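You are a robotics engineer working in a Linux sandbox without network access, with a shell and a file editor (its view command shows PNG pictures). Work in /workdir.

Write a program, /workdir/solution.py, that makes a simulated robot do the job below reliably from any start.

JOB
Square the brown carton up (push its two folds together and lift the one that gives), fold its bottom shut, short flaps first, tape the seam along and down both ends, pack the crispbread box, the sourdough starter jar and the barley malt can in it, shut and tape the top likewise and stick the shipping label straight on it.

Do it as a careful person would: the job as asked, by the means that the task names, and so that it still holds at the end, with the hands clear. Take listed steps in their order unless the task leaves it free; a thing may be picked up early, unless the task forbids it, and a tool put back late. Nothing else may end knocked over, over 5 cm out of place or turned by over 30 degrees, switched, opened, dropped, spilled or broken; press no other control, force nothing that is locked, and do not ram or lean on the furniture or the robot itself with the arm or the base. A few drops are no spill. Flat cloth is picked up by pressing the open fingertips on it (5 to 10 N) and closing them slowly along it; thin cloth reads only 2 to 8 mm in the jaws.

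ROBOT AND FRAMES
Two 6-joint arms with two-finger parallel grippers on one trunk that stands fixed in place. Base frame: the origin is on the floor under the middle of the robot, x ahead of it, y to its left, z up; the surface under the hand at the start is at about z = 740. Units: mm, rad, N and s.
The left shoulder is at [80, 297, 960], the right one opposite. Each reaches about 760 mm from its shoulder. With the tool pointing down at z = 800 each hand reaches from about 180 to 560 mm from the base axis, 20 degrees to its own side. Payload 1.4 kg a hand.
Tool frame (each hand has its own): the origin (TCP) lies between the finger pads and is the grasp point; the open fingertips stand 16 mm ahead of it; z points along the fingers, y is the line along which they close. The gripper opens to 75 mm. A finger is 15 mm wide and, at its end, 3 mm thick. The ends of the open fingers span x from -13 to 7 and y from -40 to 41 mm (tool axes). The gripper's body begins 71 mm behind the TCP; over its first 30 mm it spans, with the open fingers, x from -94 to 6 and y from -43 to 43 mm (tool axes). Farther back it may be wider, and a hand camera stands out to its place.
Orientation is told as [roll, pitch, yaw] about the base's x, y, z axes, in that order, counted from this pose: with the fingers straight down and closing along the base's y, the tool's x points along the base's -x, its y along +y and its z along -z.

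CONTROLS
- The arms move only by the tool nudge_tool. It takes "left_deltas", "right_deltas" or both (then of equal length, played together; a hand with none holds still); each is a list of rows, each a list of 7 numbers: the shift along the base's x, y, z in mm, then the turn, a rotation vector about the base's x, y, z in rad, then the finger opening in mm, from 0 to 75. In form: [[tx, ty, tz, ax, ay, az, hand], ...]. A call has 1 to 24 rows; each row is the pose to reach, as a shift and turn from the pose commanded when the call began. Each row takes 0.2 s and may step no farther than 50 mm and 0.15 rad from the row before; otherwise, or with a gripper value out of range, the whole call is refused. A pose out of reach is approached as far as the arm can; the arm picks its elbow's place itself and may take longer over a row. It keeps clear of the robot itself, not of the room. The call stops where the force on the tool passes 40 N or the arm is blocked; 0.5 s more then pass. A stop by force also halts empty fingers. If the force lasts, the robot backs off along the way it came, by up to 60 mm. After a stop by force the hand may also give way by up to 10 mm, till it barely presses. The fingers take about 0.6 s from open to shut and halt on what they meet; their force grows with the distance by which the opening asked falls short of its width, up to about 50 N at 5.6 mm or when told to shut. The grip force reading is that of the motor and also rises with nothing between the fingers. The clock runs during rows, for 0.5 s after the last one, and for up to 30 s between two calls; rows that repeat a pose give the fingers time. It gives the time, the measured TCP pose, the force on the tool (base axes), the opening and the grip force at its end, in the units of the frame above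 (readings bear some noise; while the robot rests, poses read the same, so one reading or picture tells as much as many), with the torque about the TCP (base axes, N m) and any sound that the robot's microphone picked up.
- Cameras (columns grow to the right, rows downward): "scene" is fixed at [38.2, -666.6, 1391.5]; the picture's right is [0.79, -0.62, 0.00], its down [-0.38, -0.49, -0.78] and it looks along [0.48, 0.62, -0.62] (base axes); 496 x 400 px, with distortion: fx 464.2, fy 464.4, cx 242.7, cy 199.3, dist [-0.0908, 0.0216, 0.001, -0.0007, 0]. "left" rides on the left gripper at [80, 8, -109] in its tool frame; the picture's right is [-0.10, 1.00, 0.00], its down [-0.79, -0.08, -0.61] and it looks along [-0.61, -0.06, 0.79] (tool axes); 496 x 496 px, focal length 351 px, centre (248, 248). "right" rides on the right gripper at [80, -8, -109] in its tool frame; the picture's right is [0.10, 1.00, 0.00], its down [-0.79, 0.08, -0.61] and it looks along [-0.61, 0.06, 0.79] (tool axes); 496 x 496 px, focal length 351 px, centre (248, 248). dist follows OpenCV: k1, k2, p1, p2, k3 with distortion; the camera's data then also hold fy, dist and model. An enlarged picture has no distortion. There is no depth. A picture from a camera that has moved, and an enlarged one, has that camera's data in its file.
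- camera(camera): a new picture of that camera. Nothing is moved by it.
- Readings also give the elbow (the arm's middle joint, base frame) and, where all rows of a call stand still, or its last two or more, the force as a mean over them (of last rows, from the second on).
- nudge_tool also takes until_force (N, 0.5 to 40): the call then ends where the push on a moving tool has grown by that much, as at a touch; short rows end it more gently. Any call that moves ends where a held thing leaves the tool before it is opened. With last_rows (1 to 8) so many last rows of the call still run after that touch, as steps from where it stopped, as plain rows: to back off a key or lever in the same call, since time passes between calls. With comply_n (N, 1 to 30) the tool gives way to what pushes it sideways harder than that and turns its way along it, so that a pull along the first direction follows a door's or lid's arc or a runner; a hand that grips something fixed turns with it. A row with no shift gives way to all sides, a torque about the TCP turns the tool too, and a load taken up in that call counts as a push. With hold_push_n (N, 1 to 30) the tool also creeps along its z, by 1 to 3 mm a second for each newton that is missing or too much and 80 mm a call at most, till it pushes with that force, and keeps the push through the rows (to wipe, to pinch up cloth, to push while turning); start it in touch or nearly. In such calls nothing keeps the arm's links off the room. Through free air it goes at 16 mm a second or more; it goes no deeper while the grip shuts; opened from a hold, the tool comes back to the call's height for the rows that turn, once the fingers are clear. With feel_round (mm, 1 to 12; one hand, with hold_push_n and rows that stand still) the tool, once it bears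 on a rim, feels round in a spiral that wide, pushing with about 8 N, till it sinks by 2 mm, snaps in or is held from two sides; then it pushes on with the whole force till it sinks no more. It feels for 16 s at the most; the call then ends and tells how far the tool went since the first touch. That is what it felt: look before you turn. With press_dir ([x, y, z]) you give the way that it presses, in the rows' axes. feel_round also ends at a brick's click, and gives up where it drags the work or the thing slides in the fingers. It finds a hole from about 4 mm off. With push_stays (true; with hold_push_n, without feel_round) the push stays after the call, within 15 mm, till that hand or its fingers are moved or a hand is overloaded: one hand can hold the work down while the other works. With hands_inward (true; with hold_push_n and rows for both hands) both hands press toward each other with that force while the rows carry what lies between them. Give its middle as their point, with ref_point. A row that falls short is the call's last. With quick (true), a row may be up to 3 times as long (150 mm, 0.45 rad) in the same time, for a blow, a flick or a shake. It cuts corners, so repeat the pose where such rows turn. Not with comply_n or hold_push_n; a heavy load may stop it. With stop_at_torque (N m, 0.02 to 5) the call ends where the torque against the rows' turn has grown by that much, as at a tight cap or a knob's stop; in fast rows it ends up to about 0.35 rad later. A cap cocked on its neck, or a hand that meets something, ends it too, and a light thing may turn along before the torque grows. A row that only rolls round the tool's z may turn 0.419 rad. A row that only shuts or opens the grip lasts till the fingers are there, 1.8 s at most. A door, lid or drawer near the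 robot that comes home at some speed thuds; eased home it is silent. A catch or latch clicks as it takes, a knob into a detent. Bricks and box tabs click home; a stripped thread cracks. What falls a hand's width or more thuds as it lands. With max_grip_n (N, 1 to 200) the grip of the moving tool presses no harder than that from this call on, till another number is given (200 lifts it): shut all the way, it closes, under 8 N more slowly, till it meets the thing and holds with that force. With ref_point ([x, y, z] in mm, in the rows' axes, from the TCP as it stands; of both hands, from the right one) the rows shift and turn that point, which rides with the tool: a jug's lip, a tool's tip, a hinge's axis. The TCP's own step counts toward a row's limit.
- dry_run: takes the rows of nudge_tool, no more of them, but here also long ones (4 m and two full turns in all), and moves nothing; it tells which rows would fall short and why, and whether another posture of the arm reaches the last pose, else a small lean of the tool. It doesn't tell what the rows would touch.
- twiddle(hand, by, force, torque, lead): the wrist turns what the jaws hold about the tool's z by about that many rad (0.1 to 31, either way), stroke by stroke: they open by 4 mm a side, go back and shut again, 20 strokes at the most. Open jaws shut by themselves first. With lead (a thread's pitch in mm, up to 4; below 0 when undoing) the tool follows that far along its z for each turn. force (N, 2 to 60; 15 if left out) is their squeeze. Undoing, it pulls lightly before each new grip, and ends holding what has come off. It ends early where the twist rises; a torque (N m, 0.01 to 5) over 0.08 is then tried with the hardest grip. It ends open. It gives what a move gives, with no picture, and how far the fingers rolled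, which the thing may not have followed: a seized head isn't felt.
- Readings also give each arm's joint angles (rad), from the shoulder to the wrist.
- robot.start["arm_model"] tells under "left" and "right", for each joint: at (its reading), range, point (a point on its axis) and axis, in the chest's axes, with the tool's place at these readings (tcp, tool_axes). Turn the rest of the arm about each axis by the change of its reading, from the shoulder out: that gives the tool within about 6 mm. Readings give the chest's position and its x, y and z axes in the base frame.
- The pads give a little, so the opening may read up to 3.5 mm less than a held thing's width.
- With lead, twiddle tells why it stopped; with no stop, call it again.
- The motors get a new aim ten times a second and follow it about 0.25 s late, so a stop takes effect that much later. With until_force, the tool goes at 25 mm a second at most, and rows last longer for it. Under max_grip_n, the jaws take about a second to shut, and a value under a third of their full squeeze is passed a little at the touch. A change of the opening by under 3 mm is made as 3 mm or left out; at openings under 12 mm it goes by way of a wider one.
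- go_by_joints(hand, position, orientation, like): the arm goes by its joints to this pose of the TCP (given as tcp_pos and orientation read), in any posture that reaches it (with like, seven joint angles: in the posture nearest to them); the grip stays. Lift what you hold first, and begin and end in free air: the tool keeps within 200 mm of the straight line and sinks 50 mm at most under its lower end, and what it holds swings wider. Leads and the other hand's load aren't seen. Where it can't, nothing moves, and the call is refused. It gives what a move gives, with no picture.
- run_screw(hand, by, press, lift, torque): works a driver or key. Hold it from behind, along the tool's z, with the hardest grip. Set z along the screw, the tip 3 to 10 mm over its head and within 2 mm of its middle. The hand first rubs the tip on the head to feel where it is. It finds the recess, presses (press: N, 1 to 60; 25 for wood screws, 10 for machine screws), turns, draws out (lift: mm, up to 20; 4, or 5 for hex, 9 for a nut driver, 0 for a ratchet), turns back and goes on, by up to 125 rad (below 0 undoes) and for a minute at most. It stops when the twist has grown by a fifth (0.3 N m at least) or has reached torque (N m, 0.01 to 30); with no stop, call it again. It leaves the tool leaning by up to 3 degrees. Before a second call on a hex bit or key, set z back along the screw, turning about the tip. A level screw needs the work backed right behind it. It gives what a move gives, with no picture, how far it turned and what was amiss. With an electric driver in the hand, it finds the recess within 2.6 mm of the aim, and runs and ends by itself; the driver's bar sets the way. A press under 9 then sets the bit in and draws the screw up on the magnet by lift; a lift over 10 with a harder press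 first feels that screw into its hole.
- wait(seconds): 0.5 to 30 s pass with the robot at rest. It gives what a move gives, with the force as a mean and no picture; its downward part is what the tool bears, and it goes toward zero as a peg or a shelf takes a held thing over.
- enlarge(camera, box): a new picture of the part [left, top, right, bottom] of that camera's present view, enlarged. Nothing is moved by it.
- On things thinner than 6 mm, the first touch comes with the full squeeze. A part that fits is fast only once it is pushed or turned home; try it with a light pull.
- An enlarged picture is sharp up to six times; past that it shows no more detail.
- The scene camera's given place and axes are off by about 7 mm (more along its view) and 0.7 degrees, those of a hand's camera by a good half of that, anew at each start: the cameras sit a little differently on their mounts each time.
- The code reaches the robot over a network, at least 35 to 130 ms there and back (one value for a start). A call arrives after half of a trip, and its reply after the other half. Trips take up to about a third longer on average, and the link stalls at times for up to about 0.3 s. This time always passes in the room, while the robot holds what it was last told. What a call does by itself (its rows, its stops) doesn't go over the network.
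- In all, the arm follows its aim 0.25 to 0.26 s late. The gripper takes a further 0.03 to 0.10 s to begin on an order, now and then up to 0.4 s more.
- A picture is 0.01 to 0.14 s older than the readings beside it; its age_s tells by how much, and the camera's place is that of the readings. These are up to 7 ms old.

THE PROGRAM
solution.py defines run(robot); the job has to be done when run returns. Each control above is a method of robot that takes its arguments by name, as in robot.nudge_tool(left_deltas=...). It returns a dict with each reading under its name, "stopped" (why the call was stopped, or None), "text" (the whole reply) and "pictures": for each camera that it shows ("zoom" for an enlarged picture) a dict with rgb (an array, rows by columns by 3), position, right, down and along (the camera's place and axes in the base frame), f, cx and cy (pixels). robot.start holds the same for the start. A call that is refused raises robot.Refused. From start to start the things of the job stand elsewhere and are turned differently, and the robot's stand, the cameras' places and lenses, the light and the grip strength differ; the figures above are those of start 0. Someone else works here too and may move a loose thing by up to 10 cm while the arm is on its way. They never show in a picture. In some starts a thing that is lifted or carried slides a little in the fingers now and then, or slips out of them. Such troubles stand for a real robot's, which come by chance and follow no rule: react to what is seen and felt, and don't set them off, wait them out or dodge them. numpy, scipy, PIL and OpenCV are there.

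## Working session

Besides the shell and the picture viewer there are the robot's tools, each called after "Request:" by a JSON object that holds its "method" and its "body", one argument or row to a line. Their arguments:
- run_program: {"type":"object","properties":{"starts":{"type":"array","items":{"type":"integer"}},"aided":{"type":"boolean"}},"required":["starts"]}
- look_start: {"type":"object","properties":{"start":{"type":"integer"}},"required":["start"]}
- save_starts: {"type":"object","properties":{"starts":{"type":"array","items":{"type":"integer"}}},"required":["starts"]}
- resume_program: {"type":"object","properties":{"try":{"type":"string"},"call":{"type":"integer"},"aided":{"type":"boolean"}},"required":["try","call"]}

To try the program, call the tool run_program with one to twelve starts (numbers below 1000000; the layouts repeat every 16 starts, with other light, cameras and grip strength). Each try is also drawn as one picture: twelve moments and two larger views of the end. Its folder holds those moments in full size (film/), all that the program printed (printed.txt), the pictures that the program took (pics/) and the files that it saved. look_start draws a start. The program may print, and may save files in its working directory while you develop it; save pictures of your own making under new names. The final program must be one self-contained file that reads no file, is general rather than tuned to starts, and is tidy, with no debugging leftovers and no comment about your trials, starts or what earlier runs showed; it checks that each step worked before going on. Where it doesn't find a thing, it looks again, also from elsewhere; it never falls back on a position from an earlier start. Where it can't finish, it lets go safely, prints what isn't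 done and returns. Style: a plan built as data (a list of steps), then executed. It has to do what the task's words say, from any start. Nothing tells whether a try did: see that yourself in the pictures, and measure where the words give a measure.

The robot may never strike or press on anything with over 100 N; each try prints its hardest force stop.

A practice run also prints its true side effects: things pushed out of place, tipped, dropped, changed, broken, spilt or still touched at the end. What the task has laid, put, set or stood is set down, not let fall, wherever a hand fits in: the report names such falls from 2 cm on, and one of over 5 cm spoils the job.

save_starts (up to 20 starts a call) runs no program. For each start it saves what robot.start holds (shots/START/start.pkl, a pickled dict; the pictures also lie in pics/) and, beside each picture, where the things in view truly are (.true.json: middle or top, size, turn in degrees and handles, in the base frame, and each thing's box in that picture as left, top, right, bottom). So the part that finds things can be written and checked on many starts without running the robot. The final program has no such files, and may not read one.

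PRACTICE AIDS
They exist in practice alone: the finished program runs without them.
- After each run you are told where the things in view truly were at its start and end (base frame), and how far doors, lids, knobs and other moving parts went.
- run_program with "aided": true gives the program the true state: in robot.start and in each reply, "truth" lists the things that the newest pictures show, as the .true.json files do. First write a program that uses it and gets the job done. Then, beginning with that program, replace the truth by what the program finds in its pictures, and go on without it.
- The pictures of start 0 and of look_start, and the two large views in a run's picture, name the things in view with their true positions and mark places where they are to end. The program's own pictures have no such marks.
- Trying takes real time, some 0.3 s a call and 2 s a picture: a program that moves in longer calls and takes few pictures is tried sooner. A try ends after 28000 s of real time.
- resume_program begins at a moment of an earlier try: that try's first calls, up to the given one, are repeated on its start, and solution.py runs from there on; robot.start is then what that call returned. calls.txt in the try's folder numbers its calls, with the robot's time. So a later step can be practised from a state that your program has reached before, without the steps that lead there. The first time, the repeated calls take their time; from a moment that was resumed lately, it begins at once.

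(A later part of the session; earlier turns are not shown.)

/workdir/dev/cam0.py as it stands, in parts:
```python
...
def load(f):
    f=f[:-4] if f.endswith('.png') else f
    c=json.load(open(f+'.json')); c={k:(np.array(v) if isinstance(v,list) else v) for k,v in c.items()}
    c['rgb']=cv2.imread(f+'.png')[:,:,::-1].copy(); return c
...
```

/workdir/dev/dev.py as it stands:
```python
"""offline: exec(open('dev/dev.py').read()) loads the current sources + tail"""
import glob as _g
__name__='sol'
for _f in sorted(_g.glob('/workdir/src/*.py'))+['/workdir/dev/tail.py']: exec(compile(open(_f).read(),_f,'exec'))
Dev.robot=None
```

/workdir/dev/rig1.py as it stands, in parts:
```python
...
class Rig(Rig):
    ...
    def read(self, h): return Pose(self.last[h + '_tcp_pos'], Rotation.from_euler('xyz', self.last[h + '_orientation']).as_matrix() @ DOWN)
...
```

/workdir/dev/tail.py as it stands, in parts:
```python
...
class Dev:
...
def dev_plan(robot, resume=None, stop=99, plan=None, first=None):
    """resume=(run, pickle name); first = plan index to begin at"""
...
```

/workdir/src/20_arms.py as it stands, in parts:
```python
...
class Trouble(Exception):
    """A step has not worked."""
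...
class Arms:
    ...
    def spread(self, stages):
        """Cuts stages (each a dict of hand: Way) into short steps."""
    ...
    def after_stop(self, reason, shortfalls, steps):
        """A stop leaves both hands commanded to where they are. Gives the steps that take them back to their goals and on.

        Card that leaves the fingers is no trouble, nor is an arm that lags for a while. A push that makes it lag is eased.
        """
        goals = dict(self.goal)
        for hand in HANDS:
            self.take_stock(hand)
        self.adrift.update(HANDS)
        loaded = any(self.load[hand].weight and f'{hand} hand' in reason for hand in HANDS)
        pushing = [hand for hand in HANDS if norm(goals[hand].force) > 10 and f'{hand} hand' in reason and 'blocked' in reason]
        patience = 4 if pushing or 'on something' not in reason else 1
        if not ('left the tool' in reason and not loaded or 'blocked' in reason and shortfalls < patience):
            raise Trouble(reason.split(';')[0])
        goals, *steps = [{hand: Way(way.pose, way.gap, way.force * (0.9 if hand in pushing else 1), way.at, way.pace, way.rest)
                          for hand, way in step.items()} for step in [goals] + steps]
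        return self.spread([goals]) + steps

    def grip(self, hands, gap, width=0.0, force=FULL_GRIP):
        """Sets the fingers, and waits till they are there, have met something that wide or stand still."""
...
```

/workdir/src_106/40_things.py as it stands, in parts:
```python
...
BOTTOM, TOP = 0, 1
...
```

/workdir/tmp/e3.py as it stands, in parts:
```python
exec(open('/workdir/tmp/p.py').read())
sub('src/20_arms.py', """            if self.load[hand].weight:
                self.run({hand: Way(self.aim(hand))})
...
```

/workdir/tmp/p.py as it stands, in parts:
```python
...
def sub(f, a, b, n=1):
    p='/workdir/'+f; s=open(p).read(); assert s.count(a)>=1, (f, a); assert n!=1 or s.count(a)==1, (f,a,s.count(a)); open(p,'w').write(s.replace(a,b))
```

```bash
cd /workdir; cat > tmp/e4.py <<'E'
exec(open('/workdir/tmp/p.py').read())
sub('src/20_arms.py', """        return self.spread([goals]) + steps

""", """        return steps if loaded and not pushing and steps else self.spread([goals]) + steps

""")
E
python3 tmp/e4.py; sed -n '/def after_stop/,/def grip/p' src/20_arms.py; cat src/60_goods.py; cat src/85_pack.py
```

```text
    def after_stop(self, reason, shortfalls, steps):
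        """A stop leaves both hands commanded to where they are. Gives the steps that take them back to their goals and on.

        Card that leaves the fingers is no trouble, nor is an arm that lags for a while. A push that makes it lag is eased.
        """
        goals = dict(self.goal)
        for hand in HANDS:
            self.take_stock(hand)
        self.adrift.update(HANDS)
        loaded = any(self.load[hand].weight and f'{hand} hand' in reason for hand in HANDS)
        pushing = [hand for hand in HANDS if norm(goals[hand].force) > 10 and f'{hand} hand' in reason and 'blocked' in reason]
        patience = 4 if pushing or 'on something' not in reason else 1
        if not ('left the tool' in reason and not loaded or 'blocked' in reason and shortfalls < patience):
            raise Trouble(reason.split(';')[0])
        goals, *steps = [{hand: Way(way.pose, way.gap, way.force * (0.9 if hand in pushing else 1), way.at, way.pace, way.rest)
                          for hand, way in step.items()} for step in [goals] + steps]
        return steps if loaded and not pushing and steps else self.spread([goals]) + steps

    def grip(self, hands, gap, width=0.0, force=FULL_GRIP):


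# ---------------------------------------------------------------- taking and setting down

HOVER = 45.0
# Nearer to the robot than this, a leaning hand has no room to take a thing.
NEAREST = 280.0


def backed_off(pose, distance=HOVER):
    return pose.shifted(-distance * pose.R[:, 2])


def hand_for(thing):
    return 'left' if thing.pose.p[1] > 0 else 'right'


def grips_on(thing, leans):
    """Tool poses, in the thing's axes, that take it by its top."""
    yaws, shifts = (range(0, 360, 20), (0,)) if thing.round_one else ((0, 180), (0, -22))
    return [Pose(shift * heading(yaw) + (thing.high[2] - 20) * Z, down(yaw, lean))
            for lean in leans for yaw in yaws for shift in shifts]


def grip_ease(bench, hand, thing, grip):
    pose = thing.pose * grip
    return bench.ease([{hand: Way(pose, 75)}, {hand: Way(backed_off(pose), 75)}], without=[thing.name])


def take(bench, hand, thing, grip, gap=75.0):
    """Closes the hand on a thing, after a last look from just above it. Where someone has moved it, it has a new home."""
    arms, expected = bench.arms, thing.pose
    for _ in range(4):
        bench.go({hand: Way(backed_off(thing.pose * grip), gap)})
        seen = bench.look(thing, [hand])
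        moved, thing = (seen.pose * grip).gap_to(backed_off(arms.aim(hand), -HOVER)), seen
        if moved[0] < 12 and moved[1] < 0.15:
            break
    else:
        raise Trouble(f'the {thing.name} does not stay put')
    if grip_ease(bench, hand, thing, grip) < -8 and thing.name != GUN.name:
        raise Trouble(f'there is no room for the fingers at the {thing.name}')
    pose = thing.pose * grip
    arms.run({hand: Way(backed_off(pose, HOVER - 12), pace=12)}, {hand: Way(pose, pace=10, rest=1)})
    arms.settle(hand)
    arms.grip([hand], 0, thing.width, thing.squeeze)
    if not bench.grips(hand, thing):
        raise Trouble(f'the fingers have missed the {thing.name}')
    if thing.name != GUN.name or thing.pose.gap_to(expected)[0] > 20:
        bench.homes[thing.name] = thing.pose
    bench.hold(hand, thing, arms.pose(hand).inv() * thing.pose)


def set_down(bench, hand, pose, gap=75.0, away=None):
    """Lowers what the hand holds from just above that pose, opens the fingers and draws them away."""
    arms, thing = bench.arms, bench.held[hand]
    tool = pose * thing.pose.inv()
    arms.run({hand: Way(tool.shifted(9 * Z), pace=8)},
             {hand: Way(tool, force=-(1.5 + thing.weight) * Z, at=thing.pose.p, pace=4, rest=2)})
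    if arms.tip(hand)[2] > arms.aim(hand)(TIP)[2] + 25:
        raise Trouble(f'the {thing.name} does not go down')
    bench.check_grip(hand)
    bench.release(hand, pose)
    arms.run({hand: Way(tool, gap)})
    arms.grip([hand], gap)
    arms.run({hand: Way(backed_off(tool, HOVER + 10) if away is None else tool.shifted(away), pace=12)})


def carry_to(bench, hand, pose):
    """Sets what the hand holds down at that pose on the table."""
    thing = bench.held[hand]
    bench.go({hand: pose.shifted(22 * Z) * thing.pose.inv()}, pace=25)
    set_down(bench, hand, pose)
    bench.look((thing.kind.moved(pose) if pose.R[2, 2] > 0.9 else thing.moved(pose)), [hand])


def move_aside(bench, thing, spot):
    """Stands a good upright on that spot."""
    hand = hand_for(thing)
    yaws = range(0, 360, 40) if thing.round_one or not thing.upright else bearing(spot - FOOT[hand]) + vec(0, 180)
    goals = [lying(*level(spot, TABLE - thing.low[2]), yaw) for yaw in yaws]
    grips = grips_on(thing, (5, 20) if thing.upright else (42, 52, 62))
    grips = sorted(grips, key=lambda grip: -min(25.0, grip_ease(bench, hand, thing, grip)))[:8]
    grip, goal = max(itertools.product(grips, goals), key=lambda pair: min(
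        grip_ease(bench, hand, thing, pair[0]), grip_ease(bench, hand, thing.moved(pair[1]), pair[0]), 25.0)
        - 3 * pair[1].gap_to(thing.pose)[1])
    take(bench, hand, thing, grip)
    bench.lift(hand, 22)
    carry_to(bench, hand, goal)


def clear_place(bench):
    """Chooses where to square the carton up, and moves the goods out of the way of that work."""
    def rehearsal(site):
        stages, carton, track = [], bench.carton, [bench.carton]
        while not lies_ready(carton, site):
            moves, cartons = flat_shift(bench.arms, carton, site)
            stages, carton, track = stages + moves, cartons[-1], track + cartons
        return stages + squaring(carton), track

    def merit(site):
        stages, track = rehearsal(site)
        rim = np.vstack([carton.footprint() for carton in track[3:]] + [level(site, TABLE + 5)])
        free = [off_block(rim, 0, *bench.things[name].block()) for name in (GUN.name, FEEDER.name)]
        free.append(bench.ease(stages, without=['carton'] + [good.name for good in GOODS]) + 10)
        return min(*free, 20.0) - 0.02 * abs(site[1] + 30) - 0.06 * abs(site[0] - bench.site[0])

    bench.flat_site = max((bench.site + (x, y, 0) for x in (0, -25, -50) for y in range(-110, 51, 20)
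                           if x == 0 or bench.site[0] + x >= bench.edge + 120), key=merit)
    stages, track = rehearsal(bench.flat_site)
    stages.append({'right': Way(bench.homes[GUN.name] * GUN_GRIP['right'], 50)})
    balls = np.vstack([np.column_stack([way.pose(on_tool[:, :3]), on_tool[:, 3]]) for stage in stages
                       for hand, way in stage.items() for on_tool in [hand_balls(hand, 40)]])
    swept = [carton.block() for carton in track] + [block(Pose(bench.site), (-200, -220, 0), (200, 260, 200))]

    def freedom(thing, spots):
        others = [other.block() for name, other in bench.things.items() if name not in (thing.name, 'carton')]
        middles, radii = spots[:, None] + thing.balls[:, :3] @ thing.pose.R.T, thing.balls[:, 3]
        return np.min([off_balls(middles, radii, balls[:, :3], balls[:, 3])]
                      + [off_block(middles, radii, *part) for part in swept], 0), \
            np.min([off_block(middles, radii, *part) for part in others], 0)

    for good in sorted(GOODS, key=lambda good: -abs(bench.things[good.name].pose.p[1])):
        thing = bench.things[good.name]
        hand, now = hand_for(thing), freedom(thing, thing.pose.p[None])[0][0]
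        if now > 15:
            continue
        spots = np.array([(x, y, thing.pose.p[2]) for x in np.arange(max(bench.edge + thing.high[0] + 15, NEAREST), 540, 10)
                          for y in np.arange(bench.ends[0] + 25, bench.ends[1] - 20, 10) if y * SIDE[hand] > 0])
        work, neighbours = freedom(thing.moved(Pose(thing.pose.p)), spots)
        merits = np.minimum(np.minimum(work, 45), neighbours - 5) - 0.03 * np.linalg.norm(spots - thing.pose.p, axis=1)
        if work[np.argmax(merits)] > now + 10:
            move_aside(bench, thing, spots[np.argmax(merits)])


# ---------------------------------------------------------------- packing

ASIDE = mirrored(270, 280, 1000, -50, 15, 0)
OVER_FLAPS = 190.0


def best_taken(bench, hand, thing, grip):
    """Of the turns that leave the thing looking the same, the one that suits the grip best."""
    twins = [thing.moved(thing.pose.turned(Z, angle)) for angle in range(0, 360, thing.period or 15)]
    return max(twins, key=lambda twin: min(30.0, grip_ease(bench, hand, twin, grip))
               - 0.02 * abs(wrap(twin.pose.yaw - bearing(twin.pose.p - FOOT[hand]))))


def handy_spot(bench, hand, good, grip):
    """A free spot near the good where it is easy to take with that grip."""
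    others = bench.blocks([good.name])[1:]

    def merit(spot):
        stood = good.moved(lying(*spot, bearing(spot - FOOT[hand])))
        room = min(off_block(stood.pose(good.balls[:, :3]), good.balls[:, 3], *part) for part in others)
        return min(room - 15, grip_ease(bench, hand, stood, grip), 25.0) - 0.03 * norm(spot - good.pose.p)

    return max((vec(x, y, TABLE - good.low[2]) for x in np.arange(max(bench.edge + 65, NEAREST), 580, 30)
                for y in np.arange(bench.ends[0] + 25, bench.ends[1] - 20, 30) if y * SIDE[hand] > 150), key=merit)


def is_in_carton(bench, good, place):
    """Whether a good that has slipped at that place, over the carton, shows in it or is nowhere else to be seen."""
    floor = bench.carton.floor()
    if np.any(np.abs(floor.inv()(place)[:2]) > (LONG / 2 + 10, WIDE / 2 + 10)):
        return False
    mouth = floor(np.array([(x, y, 168) for x in range(-96, 97, 4) for y in range(-60, 61, 4)]))
    shown = max(np.nansum(bench.eyes.shade([view], mouth, good.shapes[0][0]) > 0.6) for view in bench.sights)
    return shown > 12 or not bench.retrieve(good.name)


def corner_jar(bench):
    """Closed fingertips push the jar into the far left corner, where open ones have no room; the left hand backs the wall."""
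    def inside(x, y, height, lean=42, side=0, pace=10, rest=0):
        return {'right': Way(bench.carton.floor() * placed(vec(x, y, height), down(0, lean, side)), 0, pace=pace, rest=rest)}

    def backing(out, pace=12):
        return {'left': Way(bench.carton.floor() * placed(vec(62, WIDE / 2 + CARD + out, 45), down(-15, 25, -40)), 0, pace=pace)}

    if CAN.name in bench.packed:
        return
    bring_round(bench)
    approach(bench, lambda carton: [{**inside(74, -8, 243, 56), 'left': Way(ASIDE['left'], 75)}])
    bench.go(backing(35))
    bench.arms.run(backing(10), backing(1.5, 4), inside(78, -16, 160), inside(72, -24, 95), inside(64, -24, 18),
                   inside(68, -5, 18, side=4, pace=5), inside(74, 16, 18, side=8, pace=4, rest=2))
    if bench.arms.miss('right') > 20:
        raise Trouble('the jar does not go into the corner')
    bench.arms.run(inside(64, -8, 22), inside(70, -8, 100), inside(78, -8, 160), inside(74, -8, 243, 56), backing(40))


def pack(bench, good, hand, lean, entry, place, shift=0.0):
    """Lowers a good between the flaps at `entry` (x, y, yaw on the carton's floor) and brings it to `place` (x, y)."""
    arms, other = bench.arms, OTHER[hand]
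    if good.name in bench.packed:
        return
    bring_round(bench)
    bench.go({other: Way(ASIDE[other], 75)})
    grip = Pose((shift, 0, bench.things[good.name].high[2] - 16), down(0, lean))
    for moves_left in (2, 1, 0):
        good = best_taken(bench, hand, bench.things[good.name], grip)
        if not moves_left or good.upright and good.name not in bench.awkward and grip_ease(bench, hand, good, grip) > 0:
            break
        bench.awkward.discard(good.name)
        move_aside(bench, good, handy_spot(bench, hand, good, grip))
    bench.awkward.add(good.name)
    take(bench, hand, good, grip)
    bench.awkward.discard(good.name)
    bench.lift(hand, 30)

    def over(carton, height, slant=0.0):
        foot = carton.floor() * lying(*entry[:2], height + good.high[0] * sin(slant), entry[2])
        return {hand: Way(foot * Pose(R=turn(Y, -slant)) * Pose(-good.low[2] * Z) * bench.held[hand].pose.inv(), pace=10)}

    approach(bench, lambda carton: [{**over(carton, OVER_FLAPS, 14), other: Way(ASIDE[other])}])
    floor, ways_in = bench.carton.floor(), [over(bench.carton, *station) for station in ((OVER_FLAPS, 14), (115,), (50,))]
    arms.run(*ways_in)
    if arms.miss(hand) > 20:
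        raise Trouble(f'the {good.name} does not go in')
    set_down(bench, hand, floor * lying(*place, -good.low[2], entry[2]), good.width + 8, 60 * Z)
    bench.packed.add(bench.things.pop(good.name).name)
    arms.run(*ways_in[1::-1])
```

```bash
cd /workdir; cat > tmp/e5.py <<'E'
exec(open('/workdir/tmp/p.py').read())
sub('src/20_arms.py', """        patience = 4 if pushing or 'on something' not in reason else 1
        if not ('left the tool' in reason and not loaded or 'blocked' in reason and shortfalls < patience):
            raise Trouble(reason.split(';')[0])
""", """        lagging = 'blocked' in reason and 'on something' not in reason
        if not ('left the tool' in reason and not loaded or 'blocked' in reason and shortfalls < (4 if pushing or lagging else 1)):
            raise Trouble(reason.split(';')[0])
        if lagging and steps:
            goals = {hand: way for hand, way in goals.items() if not (self.load[hand].weight and hand in steps[0])}
""")
sub('src/20_arms.py', """        return steps if loaded and not pushing and steps else self.spread([goals]) + steps
""", """        return self.spread([goals]) + steps
""")
E
python3 tmp/e5.py; cat > dev/exp.py <<'E'
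TRIES = 3
_tumble = tumble
def traced(bench, **kw):
    Dev.trace = kw['end_up'] == BOTTOM
    try: _tumble(bench, **kw)
    finally: Dev.trace = False
PLAN = [s._replace(action=traced) if s.action is _tumble else s for s in PLAN]
def run(robot):
    dev_plan(robot)
E
cp dev/exp.py dev/exp_full.py; dev/build; timeout 500 python3 dev/dry.py 13 2>&1 | tail -5; cp -r src src_112; df -h /workdir | tail -1
```

```text
2765 lines
dry 13 calls 543 pictures 146 sim s 911 cpu 51
Error: no gun
   least room step 4 0.11 r J4
   least room step 22 0.10 l J4
/dev/vda        252G  5.5G   76G   7% /
```

```bash
cd /workdir; grep -n "no gun" -B3 -A3 dev/dry.py | cut -c1-220
```

```text
46-    else:
47-        for g in GOODS: b.put(g.moved(lying(*truth[g.name]['centre'], truth[g.name]['yaw'])))
48-        l = truth['shipping label']; b.put(FEEDER.moved(lying(*l['centre'], l['yaw'] + 90)))
49:        g = truth.get('red tape gun') or print('Error: no gun') or dict(centre=(640, -380, 769), yaw=0); b.put(GUN.moved(lying(*g['centre'][:2], 769, g['yaw'])))
50-        x, y, yaw = FLATS[S]; b.put(Carton().posed(lying(x, y, 746, yaw)))
51-        feet = np.vstack([t.footprint() for t in b.things.values()]); b.ends = feet[:, 1].min(), feet[:, 1].max(); b.edge = float(np.clip(feet[:, 0].min() - 25, 210, 355))
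52-        b.site = vec(450, 0, TABLE); b.homes[GUN.name] = b.things[GUN.name].pose
```

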